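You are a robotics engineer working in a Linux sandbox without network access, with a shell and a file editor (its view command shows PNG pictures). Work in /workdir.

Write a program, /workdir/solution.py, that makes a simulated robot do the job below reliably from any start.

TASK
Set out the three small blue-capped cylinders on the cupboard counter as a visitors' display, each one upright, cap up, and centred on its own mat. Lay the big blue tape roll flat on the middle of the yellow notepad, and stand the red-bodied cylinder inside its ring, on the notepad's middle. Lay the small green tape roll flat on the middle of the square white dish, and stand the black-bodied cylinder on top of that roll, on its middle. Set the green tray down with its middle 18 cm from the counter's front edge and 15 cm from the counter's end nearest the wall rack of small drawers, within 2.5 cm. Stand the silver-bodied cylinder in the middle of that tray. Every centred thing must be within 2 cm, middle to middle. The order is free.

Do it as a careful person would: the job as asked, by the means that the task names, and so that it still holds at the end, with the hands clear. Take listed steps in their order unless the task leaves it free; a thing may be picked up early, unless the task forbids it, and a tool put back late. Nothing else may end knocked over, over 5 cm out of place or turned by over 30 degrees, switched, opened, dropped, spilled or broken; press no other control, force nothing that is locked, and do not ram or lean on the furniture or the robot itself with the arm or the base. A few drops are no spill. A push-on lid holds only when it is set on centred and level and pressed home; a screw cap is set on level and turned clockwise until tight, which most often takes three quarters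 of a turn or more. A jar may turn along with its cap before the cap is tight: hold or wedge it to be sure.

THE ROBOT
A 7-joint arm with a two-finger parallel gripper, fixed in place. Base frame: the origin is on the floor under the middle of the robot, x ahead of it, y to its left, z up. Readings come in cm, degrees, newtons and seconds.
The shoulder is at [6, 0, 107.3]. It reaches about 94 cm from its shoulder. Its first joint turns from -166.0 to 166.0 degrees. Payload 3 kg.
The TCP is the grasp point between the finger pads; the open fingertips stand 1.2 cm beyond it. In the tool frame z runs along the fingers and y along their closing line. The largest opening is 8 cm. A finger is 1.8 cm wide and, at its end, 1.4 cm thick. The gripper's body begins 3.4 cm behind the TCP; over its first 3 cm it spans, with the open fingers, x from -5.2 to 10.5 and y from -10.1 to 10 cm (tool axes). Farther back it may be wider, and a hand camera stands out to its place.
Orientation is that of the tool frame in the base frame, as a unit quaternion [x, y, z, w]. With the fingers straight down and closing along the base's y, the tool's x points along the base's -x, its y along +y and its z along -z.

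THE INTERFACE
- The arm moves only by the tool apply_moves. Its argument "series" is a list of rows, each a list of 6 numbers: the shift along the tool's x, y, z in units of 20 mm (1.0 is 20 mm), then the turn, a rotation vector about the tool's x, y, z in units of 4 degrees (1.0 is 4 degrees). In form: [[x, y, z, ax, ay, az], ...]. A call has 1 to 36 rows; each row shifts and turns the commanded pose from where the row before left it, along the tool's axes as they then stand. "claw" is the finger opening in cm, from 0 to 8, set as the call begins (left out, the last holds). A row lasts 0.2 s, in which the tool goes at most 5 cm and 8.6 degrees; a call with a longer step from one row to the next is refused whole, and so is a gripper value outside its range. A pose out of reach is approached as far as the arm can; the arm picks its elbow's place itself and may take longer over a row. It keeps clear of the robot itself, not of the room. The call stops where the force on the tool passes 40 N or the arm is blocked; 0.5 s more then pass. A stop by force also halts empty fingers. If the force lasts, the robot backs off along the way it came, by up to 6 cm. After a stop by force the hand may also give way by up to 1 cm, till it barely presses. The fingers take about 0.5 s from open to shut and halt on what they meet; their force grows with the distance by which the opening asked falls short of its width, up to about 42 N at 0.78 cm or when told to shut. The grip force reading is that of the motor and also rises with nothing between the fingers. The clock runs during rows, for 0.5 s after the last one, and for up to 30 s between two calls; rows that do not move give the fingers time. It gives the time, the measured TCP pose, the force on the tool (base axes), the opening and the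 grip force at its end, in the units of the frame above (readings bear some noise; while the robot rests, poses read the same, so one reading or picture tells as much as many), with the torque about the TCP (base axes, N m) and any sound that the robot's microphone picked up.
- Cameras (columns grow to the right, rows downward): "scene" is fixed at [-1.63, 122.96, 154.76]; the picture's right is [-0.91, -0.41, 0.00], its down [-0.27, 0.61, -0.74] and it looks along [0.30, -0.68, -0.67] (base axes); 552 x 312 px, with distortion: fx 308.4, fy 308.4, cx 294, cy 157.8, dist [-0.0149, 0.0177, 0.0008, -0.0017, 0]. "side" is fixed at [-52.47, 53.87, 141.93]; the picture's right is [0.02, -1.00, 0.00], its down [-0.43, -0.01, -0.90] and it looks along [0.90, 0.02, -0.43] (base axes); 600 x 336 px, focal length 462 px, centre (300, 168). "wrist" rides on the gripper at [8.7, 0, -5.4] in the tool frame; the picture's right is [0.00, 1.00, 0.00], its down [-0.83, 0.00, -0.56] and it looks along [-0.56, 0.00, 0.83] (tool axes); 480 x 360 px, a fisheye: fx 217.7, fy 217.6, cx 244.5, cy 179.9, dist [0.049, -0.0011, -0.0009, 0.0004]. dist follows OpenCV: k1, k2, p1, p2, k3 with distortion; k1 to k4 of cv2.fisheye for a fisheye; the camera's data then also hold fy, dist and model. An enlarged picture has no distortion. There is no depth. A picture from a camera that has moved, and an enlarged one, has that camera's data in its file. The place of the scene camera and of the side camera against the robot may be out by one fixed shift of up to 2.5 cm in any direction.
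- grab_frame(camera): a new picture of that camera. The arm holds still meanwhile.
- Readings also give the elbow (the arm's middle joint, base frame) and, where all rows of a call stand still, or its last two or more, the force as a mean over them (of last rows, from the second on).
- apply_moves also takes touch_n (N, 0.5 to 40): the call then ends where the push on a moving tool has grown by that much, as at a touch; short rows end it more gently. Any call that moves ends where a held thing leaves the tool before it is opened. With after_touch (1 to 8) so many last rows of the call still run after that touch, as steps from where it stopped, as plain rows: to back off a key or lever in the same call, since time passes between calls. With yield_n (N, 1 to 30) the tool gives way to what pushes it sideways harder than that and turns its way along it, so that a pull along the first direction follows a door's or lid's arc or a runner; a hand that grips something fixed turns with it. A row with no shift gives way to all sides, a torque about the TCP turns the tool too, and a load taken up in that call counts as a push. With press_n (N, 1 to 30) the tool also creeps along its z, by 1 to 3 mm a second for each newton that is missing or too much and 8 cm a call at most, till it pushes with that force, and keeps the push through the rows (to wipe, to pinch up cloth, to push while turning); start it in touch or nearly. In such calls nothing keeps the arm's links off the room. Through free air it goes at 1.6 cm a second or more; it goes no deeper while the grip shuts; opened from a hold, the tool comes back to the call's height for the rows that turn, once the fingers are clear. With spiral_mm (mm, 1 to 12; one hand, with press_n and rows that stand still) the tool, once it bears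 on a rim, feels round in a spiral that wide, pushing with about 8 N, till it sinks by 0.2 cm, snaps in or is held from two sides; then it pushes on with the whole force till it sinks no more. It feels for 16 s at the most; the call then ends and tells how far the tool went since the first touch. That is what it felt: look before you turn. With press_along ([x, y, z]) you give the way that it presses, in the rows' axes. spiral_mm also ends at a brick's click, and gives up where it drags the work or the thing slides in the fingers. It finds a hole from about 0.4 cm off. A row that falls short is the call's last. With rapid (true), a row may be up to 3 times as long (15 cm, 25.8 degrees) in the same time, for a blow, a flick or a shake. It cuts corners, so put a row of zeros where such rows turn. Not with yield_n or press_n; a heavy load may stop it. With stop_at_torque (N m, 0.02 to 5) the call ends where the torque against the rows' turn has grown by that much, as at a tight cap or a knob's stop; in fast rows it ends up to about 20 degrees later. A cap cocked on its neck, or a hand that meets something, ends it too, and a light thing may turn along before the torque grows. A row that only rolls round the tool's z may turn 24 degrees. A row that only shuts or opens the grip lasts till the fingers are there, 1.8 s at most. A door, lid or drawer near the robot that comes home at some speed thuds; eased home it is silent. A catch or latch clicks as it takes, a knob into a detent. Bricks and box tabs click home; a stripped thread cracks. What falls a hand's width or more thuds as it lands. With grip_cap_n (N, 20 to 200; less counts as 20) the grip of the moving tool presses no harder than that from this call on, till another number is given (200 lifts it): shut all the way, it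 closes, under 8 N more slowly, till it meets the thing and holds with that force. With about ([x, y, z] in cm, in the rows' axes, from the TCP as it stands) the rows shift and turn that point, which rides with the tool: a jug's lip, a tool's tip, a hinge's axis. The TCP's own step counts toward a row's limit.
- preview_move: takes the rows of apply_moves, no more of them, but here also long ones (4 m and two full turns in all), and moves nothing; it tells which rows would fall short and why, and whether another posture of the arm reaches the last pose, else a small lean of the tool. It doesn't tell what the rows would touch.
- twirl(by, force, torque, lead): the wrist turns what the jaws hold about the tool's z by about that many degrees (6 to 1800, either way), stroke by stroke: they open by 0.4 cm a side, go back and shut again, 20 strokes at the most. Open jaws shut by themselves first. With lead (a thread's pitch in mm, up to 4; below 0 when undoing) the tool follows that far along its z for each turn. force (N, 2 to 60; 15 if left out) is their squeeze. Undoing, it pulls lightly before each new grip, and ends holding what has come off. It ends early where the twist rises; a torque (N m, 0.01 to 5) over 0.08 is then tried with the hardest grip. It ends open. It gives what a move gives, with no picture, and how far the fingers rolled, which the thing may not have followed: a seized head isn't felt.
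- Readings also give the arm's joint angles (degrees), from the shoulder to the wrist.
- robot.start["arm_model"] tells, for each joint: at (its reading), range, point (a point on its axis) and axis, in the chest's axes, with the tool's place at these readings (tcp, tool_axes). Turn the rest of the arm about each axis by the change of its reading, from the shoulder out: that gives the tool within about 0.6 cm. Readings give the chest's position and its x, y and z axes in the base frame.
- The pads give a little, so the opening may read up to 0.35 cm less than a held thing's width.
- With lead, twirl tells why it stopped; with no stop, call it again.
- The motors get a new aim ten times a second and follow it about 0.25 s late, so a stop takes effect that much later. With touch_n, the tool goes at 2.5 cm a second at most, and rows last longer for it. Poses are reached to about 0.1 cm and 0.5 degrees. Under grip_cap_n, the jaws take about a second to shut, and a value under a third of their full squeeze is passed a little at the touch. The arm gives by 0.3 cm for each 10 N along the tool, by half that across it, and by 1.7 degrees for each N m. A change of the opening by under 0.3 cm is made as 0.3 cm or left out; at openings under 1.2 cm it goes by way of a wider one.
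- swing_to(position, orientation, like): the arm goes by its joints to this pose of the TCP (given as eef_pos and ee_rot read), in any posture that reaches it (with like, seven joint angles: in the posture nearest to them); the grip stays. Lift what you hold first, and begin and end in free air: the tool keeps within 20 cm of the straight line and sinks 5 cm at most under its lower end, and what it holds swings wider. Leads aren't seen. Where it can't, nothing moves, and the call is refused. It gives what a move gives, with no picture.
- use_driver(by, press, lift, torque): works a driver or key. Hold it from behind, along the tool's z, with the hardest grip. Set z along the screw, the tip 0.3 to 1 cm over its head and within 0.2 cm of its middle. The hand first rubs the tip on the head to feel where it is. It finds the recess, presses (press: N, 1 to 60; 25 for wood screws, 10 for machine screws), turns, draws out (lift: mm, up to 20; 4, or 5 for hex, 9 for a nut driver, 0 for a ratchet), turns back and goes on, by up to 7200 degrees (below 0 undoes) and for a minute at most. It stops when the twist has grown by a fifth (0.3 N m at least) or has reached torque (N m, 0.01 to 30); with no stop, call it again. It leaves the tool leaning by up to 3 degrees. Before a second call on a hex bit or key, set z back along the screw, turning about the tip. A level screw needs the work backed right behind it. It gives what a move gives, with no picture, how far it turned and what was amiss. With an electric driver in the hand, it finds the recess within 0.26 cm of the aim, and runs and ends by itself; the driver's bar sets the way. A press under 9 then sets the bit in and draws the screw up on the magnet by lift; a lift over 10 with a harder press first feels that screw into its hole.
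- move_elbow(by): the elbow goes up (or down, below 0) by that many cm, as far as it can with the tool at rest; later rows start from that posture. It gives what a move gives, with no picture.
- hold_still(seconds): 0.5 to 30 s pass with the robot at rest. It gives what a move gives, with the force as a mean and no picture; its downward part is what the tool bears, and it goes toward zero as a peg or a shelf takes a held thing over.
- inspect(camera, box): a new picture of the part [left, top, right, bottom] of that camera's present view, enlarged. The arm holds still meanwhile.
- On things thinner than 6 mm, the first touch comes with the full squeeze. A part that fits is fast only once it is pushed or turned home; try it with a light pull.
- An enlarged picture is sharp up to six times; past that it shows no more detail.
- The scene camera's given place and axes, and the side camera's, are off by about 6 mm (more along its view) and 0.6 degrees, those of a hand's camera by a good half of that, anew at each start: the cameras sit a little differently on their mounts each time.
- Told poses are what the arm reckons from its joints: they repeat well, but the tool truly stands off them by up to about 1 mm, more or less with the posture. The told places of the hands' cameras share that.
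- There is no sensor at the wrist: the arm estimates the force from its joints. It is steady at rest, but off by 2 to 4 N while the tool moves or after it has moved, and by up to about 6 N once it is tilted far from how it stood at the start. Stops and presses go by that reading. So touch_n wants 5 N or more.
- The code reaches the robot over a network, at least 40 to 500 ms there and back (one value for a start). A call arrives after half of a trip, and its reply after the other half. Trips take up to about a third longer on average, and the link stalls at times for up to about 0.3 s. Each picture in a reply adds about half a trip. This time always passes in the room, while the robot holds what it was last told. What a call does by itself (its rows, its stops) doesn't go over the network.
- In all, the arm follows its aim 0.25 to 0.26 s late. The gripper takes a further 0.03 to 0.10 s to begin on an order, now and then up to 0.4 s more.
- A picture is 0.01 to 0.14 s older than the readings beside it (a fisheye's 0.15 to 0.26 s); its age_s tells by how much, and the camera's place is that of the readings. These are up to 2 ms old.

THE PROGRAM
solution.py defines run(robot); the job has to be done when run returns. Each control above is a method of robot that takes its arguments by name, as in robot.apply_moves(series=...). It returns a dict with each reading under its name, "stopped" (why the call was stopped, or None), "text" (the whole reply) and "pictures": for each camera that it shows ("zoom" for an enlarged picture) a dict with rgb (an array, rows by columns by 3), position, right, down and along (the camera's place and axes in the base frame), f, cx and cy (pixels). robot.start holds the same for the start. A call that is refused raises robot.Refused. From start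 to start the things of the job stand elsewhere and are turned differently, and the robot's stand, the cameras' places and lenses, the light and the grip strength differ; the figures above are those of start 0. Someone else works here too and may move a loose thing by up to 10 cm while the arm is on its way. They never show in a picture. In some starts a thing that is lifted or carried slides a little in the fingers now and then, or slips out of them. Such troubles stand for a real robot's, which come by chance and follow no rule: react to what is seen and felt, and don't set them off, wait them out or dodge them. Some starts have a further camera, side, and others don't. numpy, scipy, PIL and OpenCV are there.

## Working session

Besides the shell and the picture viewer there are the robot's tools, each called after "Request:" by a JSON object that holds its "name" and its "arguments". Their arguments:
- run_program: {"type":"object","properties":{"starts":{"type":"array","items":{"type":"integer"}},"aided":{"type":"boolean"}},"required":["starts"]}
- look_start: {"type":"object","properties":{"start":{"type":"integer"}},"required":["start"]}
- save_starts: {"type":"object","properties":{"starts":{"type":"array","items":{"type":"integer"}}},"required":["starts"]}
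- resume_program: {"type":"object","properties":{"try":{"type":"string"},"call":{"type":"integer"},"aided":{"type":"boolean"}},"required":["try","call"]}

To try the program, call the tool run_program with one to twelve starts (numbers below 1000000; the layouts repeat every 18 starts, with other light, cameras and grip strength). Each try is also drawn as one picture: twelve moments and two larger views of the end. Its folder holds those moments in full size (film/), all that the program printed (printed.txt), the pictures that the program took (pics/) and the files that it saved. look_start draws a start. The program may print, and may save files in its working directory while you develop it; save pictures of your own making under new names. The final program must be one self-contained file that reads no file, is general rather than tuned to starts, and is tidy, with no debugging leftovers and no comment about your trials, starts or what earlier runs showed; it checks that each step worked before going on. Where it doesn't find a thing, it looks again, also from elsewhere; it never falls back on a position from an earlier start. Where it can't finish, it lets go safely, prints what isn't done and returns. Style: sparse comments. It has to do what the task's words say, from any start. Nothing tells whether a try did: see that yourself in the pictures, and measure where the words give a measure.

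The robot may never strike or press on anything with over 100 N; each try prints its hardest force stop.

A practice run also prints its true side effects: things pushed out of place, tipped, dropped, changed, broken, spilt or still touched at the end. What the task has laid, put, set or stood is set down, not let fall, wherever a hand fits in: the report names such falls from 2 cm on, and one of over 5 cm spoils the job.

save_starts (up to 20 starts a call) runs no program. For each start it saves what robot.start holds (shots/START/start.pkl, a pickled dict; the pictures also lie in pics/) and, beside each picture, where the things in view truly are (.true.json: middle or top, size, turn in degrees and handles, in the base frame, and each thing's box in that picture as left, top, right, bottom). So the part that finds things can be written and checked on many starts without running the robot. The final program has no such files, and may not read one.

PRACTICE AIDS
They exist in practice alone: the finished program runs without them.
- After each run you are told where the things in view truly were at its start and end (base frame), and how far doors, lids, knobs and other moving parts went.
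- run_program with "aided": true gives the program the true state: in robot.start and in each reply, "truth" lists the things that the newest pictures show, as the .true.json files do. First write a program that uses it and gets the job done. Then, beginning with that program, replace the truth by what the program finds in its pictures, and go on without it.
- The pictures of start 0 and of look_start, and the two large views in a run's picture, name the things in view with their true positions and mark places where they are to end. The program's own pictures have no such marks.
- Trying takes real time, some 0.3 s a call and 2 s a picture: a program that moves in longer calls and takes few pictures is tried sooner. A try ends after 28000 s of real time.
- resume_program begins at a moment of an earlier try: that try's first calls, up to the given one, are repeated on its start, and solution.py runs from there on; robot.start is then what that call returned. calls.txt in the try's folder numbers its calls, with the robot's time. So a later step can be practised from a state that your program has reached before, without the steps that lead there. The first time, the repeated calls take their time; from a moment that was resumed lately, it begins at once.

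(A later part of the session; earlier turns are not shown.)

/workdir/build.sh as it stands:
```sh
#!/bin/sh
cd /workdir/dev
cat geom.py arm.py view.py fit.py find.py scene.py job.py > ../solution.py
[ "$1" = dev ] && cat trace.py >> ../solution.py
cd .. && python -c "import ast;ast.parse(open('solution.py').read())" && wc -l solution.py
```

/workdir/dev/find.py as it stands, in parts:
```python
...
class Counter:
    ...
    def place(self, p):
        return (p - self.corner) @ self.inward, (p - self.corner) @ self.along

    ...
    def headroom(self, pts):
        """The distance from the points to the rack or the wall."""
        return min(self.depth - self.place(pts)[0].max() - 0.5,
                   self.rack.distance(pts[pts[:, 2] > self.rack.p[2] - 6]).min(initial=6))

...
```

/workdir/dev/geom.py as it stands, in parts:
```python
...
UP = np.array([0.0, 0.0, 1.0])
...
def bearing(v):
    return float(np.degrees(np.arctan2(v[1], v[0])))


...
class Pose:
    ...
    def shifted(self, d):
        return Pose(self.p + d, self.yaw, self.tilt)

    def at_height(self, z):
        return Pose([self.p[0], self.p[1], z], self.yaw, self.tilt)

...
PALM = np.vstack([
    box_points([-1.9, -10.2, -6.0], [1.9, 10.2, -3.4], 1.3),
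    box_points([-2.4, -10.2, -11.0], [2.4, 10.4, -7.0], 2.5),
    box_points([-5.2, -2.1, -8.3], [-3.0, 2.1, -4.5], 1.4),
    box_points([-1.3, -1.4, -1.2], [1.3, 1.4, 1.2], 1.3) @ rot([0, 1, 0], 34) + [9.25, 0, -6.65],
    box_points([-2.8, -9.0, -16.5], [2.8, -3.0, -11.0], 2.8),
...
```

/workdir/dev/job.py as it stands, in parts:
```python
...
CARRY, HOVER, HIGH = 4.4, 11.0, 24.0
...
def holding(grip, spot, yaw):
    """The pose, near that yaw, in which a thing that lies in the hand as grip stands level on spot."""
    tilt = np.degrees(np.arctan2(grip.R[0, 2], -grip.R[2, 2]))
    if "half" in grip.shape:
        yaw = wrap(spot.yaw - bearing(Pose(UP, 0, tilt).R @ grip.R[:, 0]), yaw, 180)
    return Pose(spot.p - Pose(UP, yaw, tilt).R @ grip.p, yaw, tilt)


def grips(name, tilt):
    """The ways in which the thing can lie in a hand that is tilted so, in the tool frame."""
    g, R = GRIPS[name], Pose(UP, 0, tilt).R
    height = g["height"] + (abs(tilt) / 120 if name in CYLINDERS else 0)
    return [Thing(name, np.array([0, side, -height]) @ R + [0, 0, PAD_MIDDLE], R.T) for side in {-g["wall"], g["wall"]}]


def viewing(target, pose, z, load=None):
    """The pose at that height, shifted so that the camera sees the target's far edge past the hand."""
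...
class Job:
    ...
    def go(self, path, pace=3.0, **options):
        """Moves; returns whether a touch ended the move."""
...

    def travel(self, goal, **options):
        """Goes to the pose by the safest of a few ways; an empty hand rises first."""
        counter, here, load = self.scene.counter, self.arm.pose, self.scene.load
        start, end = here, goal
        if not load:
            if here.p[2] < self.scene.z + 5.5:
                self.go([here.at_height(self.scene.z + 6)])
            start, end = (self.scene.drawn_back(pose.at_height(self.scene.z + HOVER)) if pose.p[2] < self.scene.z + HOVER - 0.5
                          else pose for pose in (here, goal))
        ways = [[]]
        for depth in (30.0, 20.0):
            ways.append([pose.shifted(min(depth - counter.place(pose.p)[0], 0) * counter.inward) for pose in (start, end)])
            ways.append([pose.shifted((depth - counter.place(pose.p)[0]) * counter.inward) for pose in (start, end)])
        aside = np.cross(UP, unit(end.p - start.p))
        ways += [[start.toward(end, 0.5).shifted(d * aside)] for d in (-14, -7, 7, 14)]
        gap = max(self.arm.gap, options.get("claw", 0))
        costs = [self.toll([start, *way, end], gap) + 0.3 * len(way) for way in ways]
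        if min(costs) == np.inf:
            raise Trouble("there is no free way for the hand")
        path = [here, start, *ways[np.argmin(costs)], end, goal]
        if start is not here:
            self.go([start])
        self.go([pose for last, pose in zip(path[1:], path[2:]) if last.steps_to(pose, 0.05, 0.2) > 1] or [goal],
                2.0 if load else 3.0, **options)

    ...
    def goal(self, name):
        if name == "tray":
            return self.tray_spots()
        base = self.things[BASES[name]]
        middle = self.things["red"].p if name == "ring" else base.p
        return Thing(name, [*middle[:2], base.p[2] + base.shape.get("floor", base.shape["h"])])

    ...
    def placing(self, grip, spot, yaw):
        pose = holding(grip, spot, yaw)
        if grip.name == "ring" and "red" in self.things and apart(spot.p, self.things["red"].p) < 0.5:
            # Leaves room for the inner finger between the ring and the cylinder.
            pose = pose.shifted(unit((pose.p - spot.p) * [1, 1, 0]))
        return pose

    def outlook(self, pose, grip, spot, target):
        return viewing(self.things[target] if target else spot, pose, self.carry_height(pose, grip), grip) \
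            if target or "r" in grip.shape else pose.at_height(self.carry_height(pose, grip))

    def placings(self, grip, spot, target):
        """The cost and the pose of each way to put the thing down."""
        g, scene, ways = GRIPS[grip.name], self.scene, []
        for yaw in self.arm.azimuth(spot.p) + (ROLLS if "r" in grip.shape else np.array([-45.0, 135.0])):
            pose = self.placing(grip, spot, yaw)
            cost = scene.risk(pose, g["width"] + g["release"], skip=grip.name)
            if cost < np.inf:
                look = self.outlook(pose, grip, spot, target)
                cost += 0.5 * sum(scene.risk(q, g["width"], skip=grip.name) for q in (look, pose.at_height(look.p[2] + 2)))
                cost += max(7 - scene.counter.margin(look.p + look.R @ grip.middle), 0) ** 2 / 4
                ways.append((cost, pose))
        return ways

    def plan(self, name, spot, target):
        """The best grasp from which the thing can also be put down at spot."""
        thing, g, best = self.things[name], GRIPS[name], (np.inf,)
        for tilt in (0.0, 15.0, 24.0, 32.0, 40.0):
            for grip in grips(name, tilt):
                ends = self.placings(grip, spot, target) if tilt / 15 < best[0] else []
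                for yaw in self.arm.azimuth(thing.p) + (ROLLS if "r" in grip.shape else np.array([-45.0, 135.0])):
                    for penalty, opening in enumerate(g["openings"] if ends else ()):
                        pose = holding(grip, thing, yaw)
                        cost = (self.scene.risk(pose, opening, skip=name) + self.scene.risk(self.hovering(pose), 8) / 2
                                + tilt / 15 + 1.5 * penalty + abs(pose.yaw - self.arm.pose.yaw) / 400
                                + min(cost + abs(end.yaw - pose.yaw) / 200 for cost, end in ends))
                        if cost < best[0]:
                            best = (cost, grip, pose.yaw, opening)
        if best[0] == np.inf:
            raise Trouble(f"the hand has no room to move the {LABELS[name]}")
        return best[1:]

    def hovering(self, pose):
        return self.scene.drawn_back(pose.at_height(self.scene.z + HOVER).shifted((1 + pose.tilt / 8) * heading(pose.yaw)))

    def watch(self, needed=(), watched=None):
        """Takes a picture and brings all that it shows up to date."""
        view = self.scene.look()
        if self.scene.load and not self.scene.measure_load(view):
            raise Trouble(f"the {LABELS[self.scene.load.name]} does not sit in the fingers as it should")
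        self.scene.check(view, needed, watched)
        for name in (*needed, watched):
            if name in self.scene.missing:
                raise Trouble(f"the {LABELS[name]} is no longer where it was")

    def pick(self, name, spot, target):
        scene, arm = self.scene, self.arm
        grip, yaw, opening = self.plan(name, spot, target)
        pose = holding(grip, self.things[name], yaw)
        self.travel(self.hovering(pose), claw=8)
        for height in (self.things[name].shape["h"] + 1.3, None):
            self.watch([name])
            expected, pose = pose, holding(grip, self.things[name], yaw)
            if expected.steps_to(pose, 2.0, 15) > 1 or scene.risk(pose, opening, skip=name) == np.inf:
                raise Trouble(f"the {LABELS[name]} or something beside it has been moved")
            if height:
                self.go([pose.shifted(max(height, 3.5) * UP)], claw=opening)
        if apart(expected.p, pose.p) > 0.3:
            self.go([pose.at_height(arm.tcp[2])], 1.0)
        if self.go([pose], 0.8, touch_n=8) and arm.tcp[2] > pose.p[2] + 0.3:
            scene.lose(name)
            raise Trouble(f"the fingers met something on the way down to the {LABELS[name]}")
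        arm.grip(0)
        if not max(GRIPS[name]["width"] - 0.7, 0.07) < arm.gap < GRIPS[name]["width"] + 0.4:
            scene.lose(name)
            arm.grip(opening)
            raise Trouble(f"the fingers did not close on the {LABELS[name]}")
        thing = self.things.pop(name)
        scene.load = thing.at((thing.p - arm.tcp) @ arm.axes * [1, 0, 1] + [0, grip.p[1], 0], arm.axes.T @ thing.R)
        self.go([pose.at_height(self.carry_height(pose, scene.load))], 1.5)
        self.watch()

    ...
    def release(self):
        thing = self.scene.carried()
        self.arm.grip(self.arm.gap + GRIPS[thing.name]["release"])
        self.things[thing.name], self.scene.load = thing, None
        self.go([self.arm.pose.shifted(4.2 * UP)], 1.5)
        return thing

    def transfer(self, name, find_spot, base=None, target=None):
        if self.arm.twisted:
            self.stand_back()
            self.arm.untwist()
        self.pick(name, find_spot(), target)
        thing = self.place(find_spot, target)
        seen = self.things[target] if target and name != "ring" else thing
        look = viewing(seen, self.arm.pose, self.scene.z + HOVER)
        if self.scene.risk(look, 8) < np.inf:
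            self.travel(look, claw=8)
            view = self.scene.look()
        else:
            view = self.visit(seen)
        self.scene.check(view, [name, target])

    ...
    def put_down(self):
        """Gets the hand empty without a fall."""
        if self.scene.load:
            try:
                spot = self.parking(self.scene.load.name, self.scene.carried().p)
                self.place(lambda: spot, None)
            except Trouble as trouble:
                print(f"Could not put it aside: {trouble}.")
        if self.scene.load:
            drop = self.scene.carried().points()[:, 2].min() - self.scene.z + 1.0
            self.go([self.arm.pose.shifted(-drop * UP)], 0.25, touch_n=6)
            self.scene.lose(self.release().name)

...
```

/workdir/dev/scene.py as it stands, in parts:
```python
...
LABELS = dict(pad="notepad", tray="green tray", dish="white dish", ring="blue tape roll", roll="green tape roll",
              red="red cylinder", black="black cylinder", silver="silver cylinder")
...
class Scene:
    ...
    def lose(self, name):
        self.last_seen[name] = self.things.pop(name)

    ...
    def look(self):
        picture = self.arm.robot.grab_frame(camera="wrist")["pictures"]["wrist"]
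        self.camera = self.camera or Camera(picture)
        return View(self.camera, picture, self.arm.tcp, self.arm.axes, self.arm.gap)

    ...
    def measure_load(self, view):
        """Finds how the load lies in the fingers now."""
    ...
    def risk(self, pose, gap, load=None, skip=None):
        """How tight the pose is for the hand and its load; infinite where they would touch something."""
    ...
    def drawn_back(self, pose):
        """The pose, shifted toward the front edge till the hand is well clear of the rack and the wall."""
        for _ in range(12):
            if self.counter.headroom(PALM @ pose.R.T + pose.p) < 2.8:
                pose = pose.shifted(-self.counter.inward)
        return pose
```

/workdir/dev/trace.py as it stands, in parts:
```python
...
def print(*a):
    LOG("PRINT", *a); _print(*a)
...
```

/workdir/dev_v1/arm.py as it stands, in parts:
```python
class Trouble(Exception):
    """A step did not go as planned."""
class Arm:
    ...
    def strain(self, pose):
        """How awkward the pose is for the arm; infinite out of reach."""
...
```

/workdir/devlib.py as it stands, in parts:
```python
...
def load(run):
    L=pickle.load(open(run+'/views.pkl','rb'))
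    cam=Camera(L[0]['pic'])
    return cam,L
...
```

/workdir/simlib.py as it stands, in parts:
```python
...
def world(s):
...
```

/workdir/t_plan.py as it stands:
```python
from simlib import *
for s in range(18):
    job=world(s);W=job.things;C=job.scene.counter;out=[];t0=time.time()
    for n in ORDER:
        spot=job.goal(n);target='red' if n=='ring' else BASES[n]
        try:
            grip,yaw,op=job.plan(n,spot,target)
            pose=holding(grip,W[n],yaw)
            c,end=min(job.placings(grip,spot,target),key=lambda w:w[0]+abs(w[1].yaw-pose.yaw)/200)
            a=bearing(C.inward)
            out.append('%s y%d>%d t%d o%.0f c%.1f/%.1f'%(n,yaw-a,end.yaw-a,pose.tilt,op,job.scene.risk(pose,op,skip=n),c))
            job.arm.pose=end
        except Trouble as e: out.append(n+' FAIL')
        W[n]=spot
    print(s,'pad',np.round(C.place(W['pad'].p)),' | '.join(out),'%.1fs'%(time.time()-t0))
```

```bash
cd /workdir; cat > t_b.py <<'E'
from simlib import *
job=world(0);W=job.things;C=job.scene.counter;S=job.scene;a=bearing(C.inward)
print('shoulder',C.place(job.arm.shoulder))
spot=job.goal('red')
for tilt in (15,24,32,40,46):
  for grip in grips('red',tilt):
    for yaw in (165,180,195):
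        pose=job.placing(grip,spot,a+yaw); look=job.outlook(pose,grip,spot,'pad'); up=pose.at_height(look.p[2]+2)
        f=lambda q:'s%.1f r%.1f h%.1f low%.1f'%(job.arm.strain(q),S.risk(q,5.4,skip='red'),C.headroom(PALM@q.R.T+q.p),(PALM@q.R.T+q.p)[:,2].min()-S.z)
        print(tilt,yaw,f(pose),'|',f(look),'|',f(up),'| pick',f(holding(grip,W['red'],a+yaw)), f(job.hovering(holding(grip,W['red'],a+yaw))))
E
python t_b.py
```

```text
shoulder (np.float64(-33.74122756093555), np.float64(26.77376661953778))
15 165 s1.2 rinf h-1.5 low5.9 | s0.4 r0.4 h6.0 low9.5 | sinf rinf h-2.7 low11.5 | pick s0.4 r0.8 h6.0 low5.1 s0.4 r0.4 h6.0 low13.8
15 180 s1.0 rinf h-1.5 low5.9 | s0.1 r0.1 h6.0 low9.5 | s1.1 rinf h-2.7 low11.5 | pick s0.1 r0.5 h6.0 low5.1 s0.1 r0.1 h6.0 low13.8
15 195 s1.2 rinf h-1.5 low5.9 | s0.3 r0.3 h6.0 low9.5 | s1.2 rinf h-2.7 low11.5 | pick s0.2 r0.6 h6.0 low5.1 s0.2 r0.2 h6.0 low13.8
24 165 s1.2 r3.6 h0.9 low5.1 | s1.2 r1.2 h6.0 low8.7 | s1.3 rinf h-0.9 low10.7 | pick s1.1 r1.5 h6.0 low4.3 s1.2 r1.2 h6.0 low13.0
24 180 s0.6 r2.6 h1.1 low5.1 | s0.2 r0.2 h6.0 low8.7 | s0.7 rinf h-0.7 low10.7 | pick s0.3 r0.7 h6.0 low4.3 s0.3 r0.3 h6.0 low13.0
24 195 s0.7 r3.1 h0.9 low5.1 | s0.4 r0.4 h6.0 low8.7 | s0.8 rinf h-0.9 low10.7 | pick s0.2 r0.6 h6.0 low4.3 s0.2 r0.2 h6.0 low13.0
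32 165 s1.5 r1.9 h3.4 low4.2 | s2.1 r2.1 h6.0 low7.8 | s1.5 rinf h0.5 low9.8 | pick s1.9 r2.3 h6.0 low3.4 s2.2 r2.2 h6.0 low12.1
32 180 s0.4 r0.8 h3.6 low4.2 | s0.4 r0.4 h6.0 low7.8 | s0.4 rinf h0.6 low9.8 | pick s0.5 r0.9 h6.0 low3.4 s0.6 r0.6 h6.0 low12.1
32 195 s0.4 r0.8 h3.4 low4.2 | s0.4 r0.4 h6.0 low7.8 | s0.4 rinf h0.5 low9.8 | pick s0.2 r0.6 h6.0 low3.4 s0.2 r0.2 h6.0 low12.1
40 165 s2.0 r2.3 h5.7 low3.3 | s3.3 r3.3 h6.0 low6.9 | s2.0 rinf h0.8 low8.9 | pick s2.9 r3.8 h6.0 low2.5 s3.5 r3.5 h6.0 low11.1
40 180 s0.4 r0.8 h5.9 low3.3 | s0.6 r0.6 h6.0 low6.9 | s0.4 rinf h0.8 low8.9 | pick s0.8 r1.2 h6.0 low2.5 s1.0 r1.0 h6.0 low11.1
40 195 s0.4 r0.7 h5.7 low3.3 | s0.5 r0.5 h6.0 low6.9 | s0.4 rinf h0.8 low8.9 | pick s0.2 r0.7 h6.0 low2.5 s0.2 r0.2 h6.0 low11.1
46 165 s2.6 r2.9 h6.0 low2.6 | s4.5 r4.5 h6.0 low6.2 | s2.6 rinf h0.4 low8.2 | pick s3.9 r5.8 h6.0 low1.8 s4.8 r4.8 h6.0 low10.4
46 180 s0.5 r0.8 h6.0 low2.6 | s0.8 r0.8 h6.0 low6.2 | s0.5 rinf h0.4 low8.2 | pick s1.1 r2.0 h6.0 low1.8 s1.4 r1.4 h6.0 low10.4
46 195 s0.4 r0.7 h6.0 low2.6 | s0.5 r0.5 h6.0 low6.2 | s0.4 rinf h0.4 low8.2 | pick s0.2 r1.1 h6.0 low1.8 s0.2 r0.2 h6.0 low10.4
```

```bash
cd /workdir/dev; python - <<'E'
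def sub(f,a,b,n=1):
    s=open(f).read(); assert s.count(a)>=1,(f,a); open(f,'w').write(s.replace(a,b) if n==0 else s.replace(a,b,n))
sub('job.py','for q in (look, pose.at_height(look.p[2] + 2)))','for q in (look, pose.at_height(look.p[2])))')
sub('job.py','''        self.go([self.arm.pose.shifted(4.2 * UP)], 1.5)
        return thing
''','''        self.withdraw()
        return thing
''')
sub('job.py','''    def travel(self''','''    def withdraw(self):
        pose = self.arm.pose
        self.go([pose.shifted(3.8 * pose.R[:, 2] / pose.R[2, 2])], 1.5)

    def travel(self''')
sub('job.py','''            if here.p[2] < self.scene.z + 5.5:
                self.go([here.at_height(self.scene.z + 6)])
''','')
sub('job.py','''            scene.lose(name)
            raise Trouble(f"the fingers met''','''            scene.lose(name)
            self.withdraw()
            raise Trouble(f"the fingers met''')
sub('job.py','''            arm.grip(opening)
            raise''','''            arm.grip(opening)
            self.withdraw()
            raise''')
sub('job.py','''        if self.scene.load and not self.scene.measure_load(view):
            raise Trouble(f"the {LABELS[self.scene.load.name]} does not sit in the fingers as it should")
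''','''        if self.scene.load:
            self.scene.measure_load(view)
''')
sub('job.py','''        look = viewing(seen, self.arm.pose, self.scene.z + HOVER)
''','''        look = self.scene.drawn_back(viewing(seen, self.arm.pose, self.scene.z + HOVER))
''')
E
cd ..; python t_plan.py | cut -c1-230 | head -8; ./build.sh dev
```

```text
0 pad [47. 41.] roll y-26>-26 t0 o8 c0.4/1.8 | tray y90>90 t0 o3 c1.0/1.0 | silver y95>92 t0 o6 c0.3/0.4 | red y195>190 t40 o6 c0.6/0.8 | ring y220>190 t31 o4 c1.0/1.8 | black y86>78 t0 o6 c0.3/0.3 0.8s
1 pad [47. 41.] roll y-23>-19 t0 o8 c0.4/1.8 | tray y90>90 t0 o3 c1.0/1.0 | silver y89>96 t0 o6 c0.3/0.4 | red y202>194 t40 o6 c0.6/0.8 | ring y231>194 t31 o4 c1.0/1.6 | black y122>115 t0 o6 c0.3/0.3 0.9s
2 pad [45. 44.] roll y-18>-11 t0 o8 c0.4/1.8 | tray y90>90 t0 o3 c1.0/1.0 | silver y92>95 t0 o6 c0.3/0.4 | red y204>197 t31 o6 c0.6/0.8 | ring y215>197 t15 o4 c0.7/1.8 | black y65>63 t0 o6 c0.3/0.3 1.0s
3 pad [45. 44.] roll y-5>-1 t0 o8 c0.4/1.8 | tray y90>89 t0 o3 c1.0/1.0 | silver y93>100 t0 o6 c0.3/0.4 | red y193>190 t23 o6 c0.6/1.2 | ring y204>190 t15 o4 c0.7/1.3 | black y55>43 t0 o6 c0.3/0.3 1.1s
4 pad [46. 42.] roll y-7>-5 t0 o8 c0.4/1.8 | tray y90>89 t0 o3 c1.0/1.0 | silver y85>91 t0 o6 c0.3/0.4 | red y198>192 t31 o6 c0.6/0.8 | ring y226>192 t23 o4 c0.9/1.6 | black y59>54 t0 o6 c0.3/0.3 1.0s
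5 pad [47. 41.] roll y-24>-24 t0 o8 c0.4/1.8 | tray y90>90 t0 o3 c1.0/1.0 | silver y86>82 t0 o6 c0.3/0.4 | red y200>193 t40 o6 c0.6/0.8 | ring y223>193 t31 o4 c1.0/2.0 | black y195>200 t0 o6 c0.3/0.4 0.8s
6 pad [47. 41.] roll y4>5 t0 o8 c0.4/1.8 | tray y90>89 t0 o3 c1.0/1.0 | silver y95>96 t0 o6 c0.3/0.4 | red y206>196 t40 o6 c0.6/0.8 | ring y233>196 t31 o4 c1.0/1.6 | black y67>65 t0 o6 c0.3/0.3 0.9s
7 pad [47. 41.] roll y-28>-20 t0 o8 c0.4/1.8 | tray y90>90 t0 o3 c1.0/1.0 | silver y89>96 t0 o6 c0.3/0.4 | red y202>194 t40 o6 c0.6/0.8 | ring y229>194 t31 o4 c1.0/1.6 | black y107>99 t0 o6 c0.3/0.3 0.9s
1469 solution.py
```

```bash
cd /workdir; sed -i 's/for tilt in (0.0, 15.0, 24.0, 32.0, 40.0):/for tilt in (0.0, 15.0, 24.0, 30.0, 35.0, 40.0):/' dev/job.py; ./build.sh dev
```

```text
1469 solution.py
```

Request:
{"name": "run_program", "arguments": {"starts": [18]}}

```text
start 18: the program ran to its end; ended at 280 s after 141 calls; force stops 0; side effects: none; picture: runs/010_start18/film.png
truly, at the start (base frame, cm): masking tape middle [11.3, 62.2, 90.7], turned -135.0 degrees; notepad middle [53.0, 67.2, 89.9], turned -45.0 degrees; finished large-bore cylinder middle [33.2, 48.8, 90.7], turned -135.0 degrees; insulating tape middle [48.0, 27.4, 90.4], turned 141.0 degrees; weighing dish top [15.8, 47.6, 89.8], turned 108.0 degrees; finished small-bore cylinder middle [25.5, 56.6, 90.7], turned -135.0 degrees; finished goods tray middle [66.6, 44.5, 90.2], turned -45.0 degrees; cupboard counter top [31.8, 53.0, 89.5], turned -135.0 degrees; finished large-bore cylinder middle [24.7, 41.7, 90.7], turned -135.0 degrees; finished goods tray top [66.6, 44.5, 89.8], turned -45.0 degrees; cylinder cap middle [24.7, 41.7, 92.0], turned -135.0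 degrees; weighing dish middle [15.8, 47.6, 90.0], turned 108.0 degrees; cylinder cap middle [25.5, 56.6, 92.0], turned -135.0 degrees; cylinder cap middle [33.2, 48.8, 92.0], turned -135.0 degrees; batch card middle [35.4, 35.4, 89.7], its own corners [[28.2, 37.2, 89.5], [37.2, 28.2, 89.5], [42.5, 33.6, 89.5], [33.6, 42.5, 89.5]], 100% lying open; sponge middle [2.1, 72.8, 91.1]
truly, at the end (base frame, cm): masking tape middle [52.3, 67.9, 91.5], turned -164.0 degrees; notepad middle [53.0, 67.2, 89.9], turned -45.0 degrees; finished large-bore cylinder middle [53.1, 67.2, 91.5], turned -141.0 degrees; insulating tape middle [15.8, 47.6, 90.7], turned 141.0 degrees; weighing dish top [15.8, 47.6, 89.8], turned 108.0 degrees; finished small-bore cylinder middle [15.7, 47.7, 92.9], turned -142.0 degrees; finished goods tray middle [51.7, 28.1, 90.2], turned -45.0 degrees; cupboard counter top [31.8, 53.0, 89.5], turned -135.0 degrees; finished large-bore cylinder middle [51.8, 27.9, 91.0], turned -139.0 degrees; finished goods tray top [51.7, 28.1, 89.8], turned -45.0 degrees; cylinder cap middle [15.7, 47.7, 94.2], turned -142.0 degrees; batch card middle [35.4, 35.4, 89.7], its own corners [[28.2, 37.2, 89.5], [37.2, 28.2, 89.5], [42.5, 33.6, 89.5], [33.6, 42.5, 89.5]], 100% lying open; weighing dish middle [15.8, 47.6, 90.0], turned 108.0 degrees; cylinder cap middle [51.8, 27.9, 92.3], turned -139.0 degrees
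truly, parts that move: bolts drawer slides from 0 (shut) to 105 (open) mm: 0 at the start, 0 to 0 on the way, 0 at the end; rework drawer slides from 0 (shut) to 105 (open) mm: 0 at the start, 0 to 0 on the way, 0 at the end; pistons drawer slides from 0 (shut) to 105 (open) mm: 0 at the start, 0 to 0 on the way, 0 at the end; springs drawer slides from 0 (shut) to 105 (open) mm: 0 at the start, 0 to 0 on the way, 0 at the end
The display is set out.
```

View /workdir/runs/010_start18/film.png

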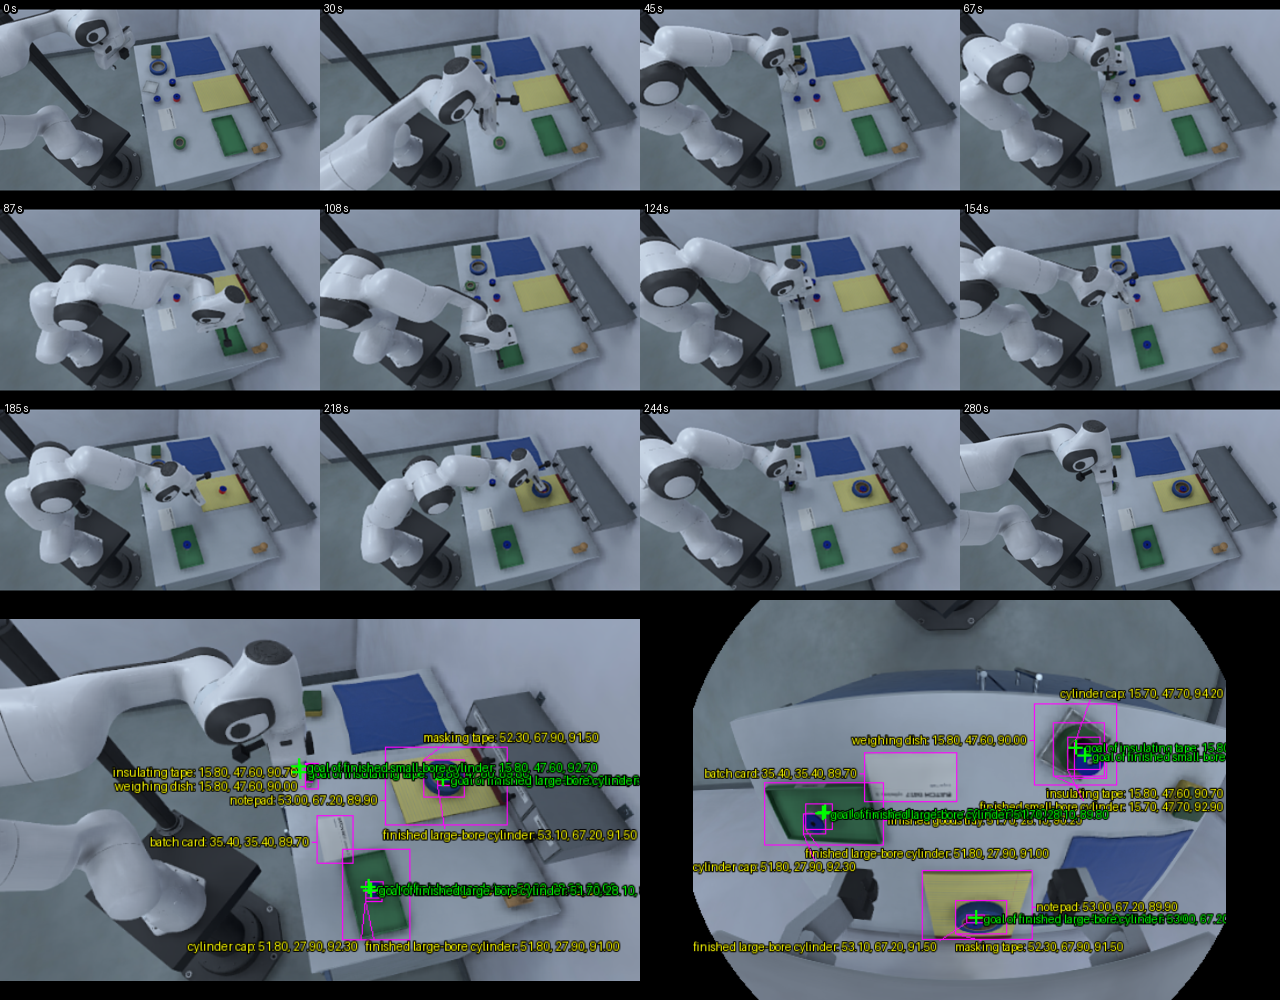

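```bash
cd /workdir; grep -v "^       " runs/010_start18/log.txt | cut -c1-200
```

```text
  look 0 t 4.2
  look 1 t 8.6
  look 2 t 13.0
    search pad True [52.98 67.05 89.8 ]
    fit tray [65.97 43.87 89.8 ] -> [66.38 44.46 89.8 ] shown 1.00 agree 0.93 spread 0.07 misfit 0.47
    search tray True [66.38 44.46 89.8 ]
    search ring True [11.38 62.05 89.8 ]
    search roll True [47.95 27.35 89.8 ]
    search red True [33.25 48.71 89.8 ]
    search black True [25.37 56.18 89.8 ]
    search silver True [24.74 41.56 89.8 ]
  look 3 t 17.8
  look 4 t 22.0
  look 5 t 33.8
  look 6 t 38.6
    search dish False 
SURVEY z 89.55 [ 0.15 -0.04  0.12 -0.   -0.16  0.1 ] corner [48.87  5.18 89.55] ang 44.8 L 91.8 D 62.4 rack [53.7  25.12 21.8 ] {'pad': array([46.66, 40.91,  0.  ]), 'tray': array([40.27, 15.39, -0.  
  look 7 t 45.2
    fit dish [ 6.99 53.43  0.  ] -> [ 6.48 53.4   0.  ] shown 1.00 agree 0.99 spread 0.02 misfit 0.38
    fit dish [ 6.99 53.43  0.  ] -> [ 6.48 53.4   0.  ] shown 1.00 agree 0.99 spread 0.02 misfit 0.37
    fit dish [ 6.99 53.43  0.  ] -> [ 6.48 53.41  0.  ] shown 1.00 agree 0.99 spread 0.02 misfit 0.38
    search dish True [ 6.48 53.4   0.  ]
PLAN roll [15.03 16.31 -0.  ] -> [ 6.48 53.4   0.3 ] grip [0.  0.  2.1] yaw 123 open 8.0
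  look 8 t 51.1
  look 9 t 53.1
  look 10 t 59.6
    load True roll [0.02 0.01 2.11] axis [-0.  0. -1.]
  look 11 t 67.0
    load True roll [0.03 0.   2.09] axis [ 0.    0.01 -1.  ]
  look 12 t 69.8
    load True roll [0.04 0.01 2.08] axis [-0.  0. -1.]
    lower True [-0.03 -0.04  0.03]
  look 13 t 81.8
PLACED roll offset 0.09
PLAN tray [40.27 15.39 -0.  ] -> [18.  14.3  0. ] grip [ 0.   -5.55  1.7 ] yaw 135 open 3.0
  look 14 t 87.4
  look 15 t 89.4
  look 16 t 95.8
    load True tray [-0.03 -5.57  1.84] axis [ 0. -0. -1.]
  look 17 t 100.3
    load True tray [-0.02 -5.58  1.89] axis [ 0.   -0.01 -1.  ]
  look 18 t 102.3
    load True tray [-0.02 -5.6   1.87] axis [ 0.   -0.01 -1.  ]
    lower True [-0.    0.06 -0.12]
  look 19 t 115.2
PLACED tray offset 0.81
PLAN silver [ 8.64 42.89 -0.  ] -> [17.96 14.19  0.3 ] grip [0.   0.   2.15] yaw 141 open 6.5
  look 20 t 118.9
  look 21 t 120.9
  look 22 t 127.7
    load True silver [-0.14 -0.01  2.22] axis [-0.01 -0.   -1.  ]
  look 23 t 131.7
    load True silver [-0.26  0.03  2.28] axis [-0.01 -0.01 -1.  ]
  look 24 t 135.5
    load True silver [-0.26  0.01  2.27] axis [-0. -0. -1.]
    lower True [ 0.01  0.09 -0.15]
  look 25 t 148.4
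PLACED silver offset 0.16
PLAN red [19.71 41.91  0.  ] -> [46.66 40.91  0.8 ] grip [-1.23  0.    2.05] yaw 241 open 6.5
  look 26 t 154.1
  look 27 t 156.1
  look 28 t 162.8
    load True red [-1.44  0.04  2.3 ] axis [ 0.55 -0.01 -0.83]
  look 29 t 165.5
    load True red [-1.44  0.03  2.31] axis [ 0.55 -0.01 -0.84]
  look 30 t 171.1
    load True red [-1.5   0.04  2.38] axis [ 0.55 -0.01 -0.84]
    lower True [ 0.06  0.02 -0.3 ]
  look 31 t 184.6
PLACED red offset 0.10
PLAN ring [13.63 66.87  0.  ] -> [46.68 40.95  0.8 ] grip [-0.93  4.7   1.9 ] yaw 265 open 4.0
  look 32 t 189.8
  look 33 t 192.0
  look 34 t 198.6
    load True ring [-0.89  4.66  2.04] axis [ 0.49 -0.01 -0.87]
  look 35 t 205.5
    load True ring [-0.96  4.66  2.05] axis [ 0.5  -0.01 -0.87]
    fit pad [46.58 40.95  0.  ] -> [45.92 41.    0.  ] shown 0.39 agree 0.94 spread 2.35 misfit 0.13
  look 36 t 208.7
    load True ring [-0.98  4.66  2.01] axis [ 0.51 -0.   -0.86]
    lower True [-0.01 -0.   -0.09]
  look 37 t 221.0
PLACED ring offset 1.10
PLAN black [19.54 52.83  0.  ] -> [ 6.37 53.4   2.2 ] grip [0.   0.   2.15] yaw 131 open 6.5
  look 38 t 226.4
  look 39 t 228.4
  look 40 t 235.0
    load True black [-0.08 -0.02  2.15] axis [-0.01  0.01 -1.  ]
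  look 41 t 239.5
    load True black [ 0.04 -0.02  2.11] axis [-0.02  0.01 -1.  ]
  look 42 t 242.4
    load True black [-0.02  0.    2.13] axis [-0.01  0.   -1.  ]
    lower True [0.08 0.02 0.  ]
  look 43 t 253.7
PLACED black offset 0.06
  look 44 t 258.2
    LOSE red
    search red False 
  look 45 t 262.9
    search red False 
  look 46 t 267.6
    search red False 
INSPECT {'roll': 0.15, 'tray': 0.82, 'silver': 0.18, 'red': inf, 'ring': inf, 'black': 0.17}
  look 47 t 274.7
    fit red [47.85 40.93  0.  ] -> [46.86 40.94  0.8 ] shown 1.00 agree 1.00 spread 0.05 misfit 0.25
    search red True [46.86 40.94  0.8 ]
PRINT The display is set out.
CPU 12.0
```

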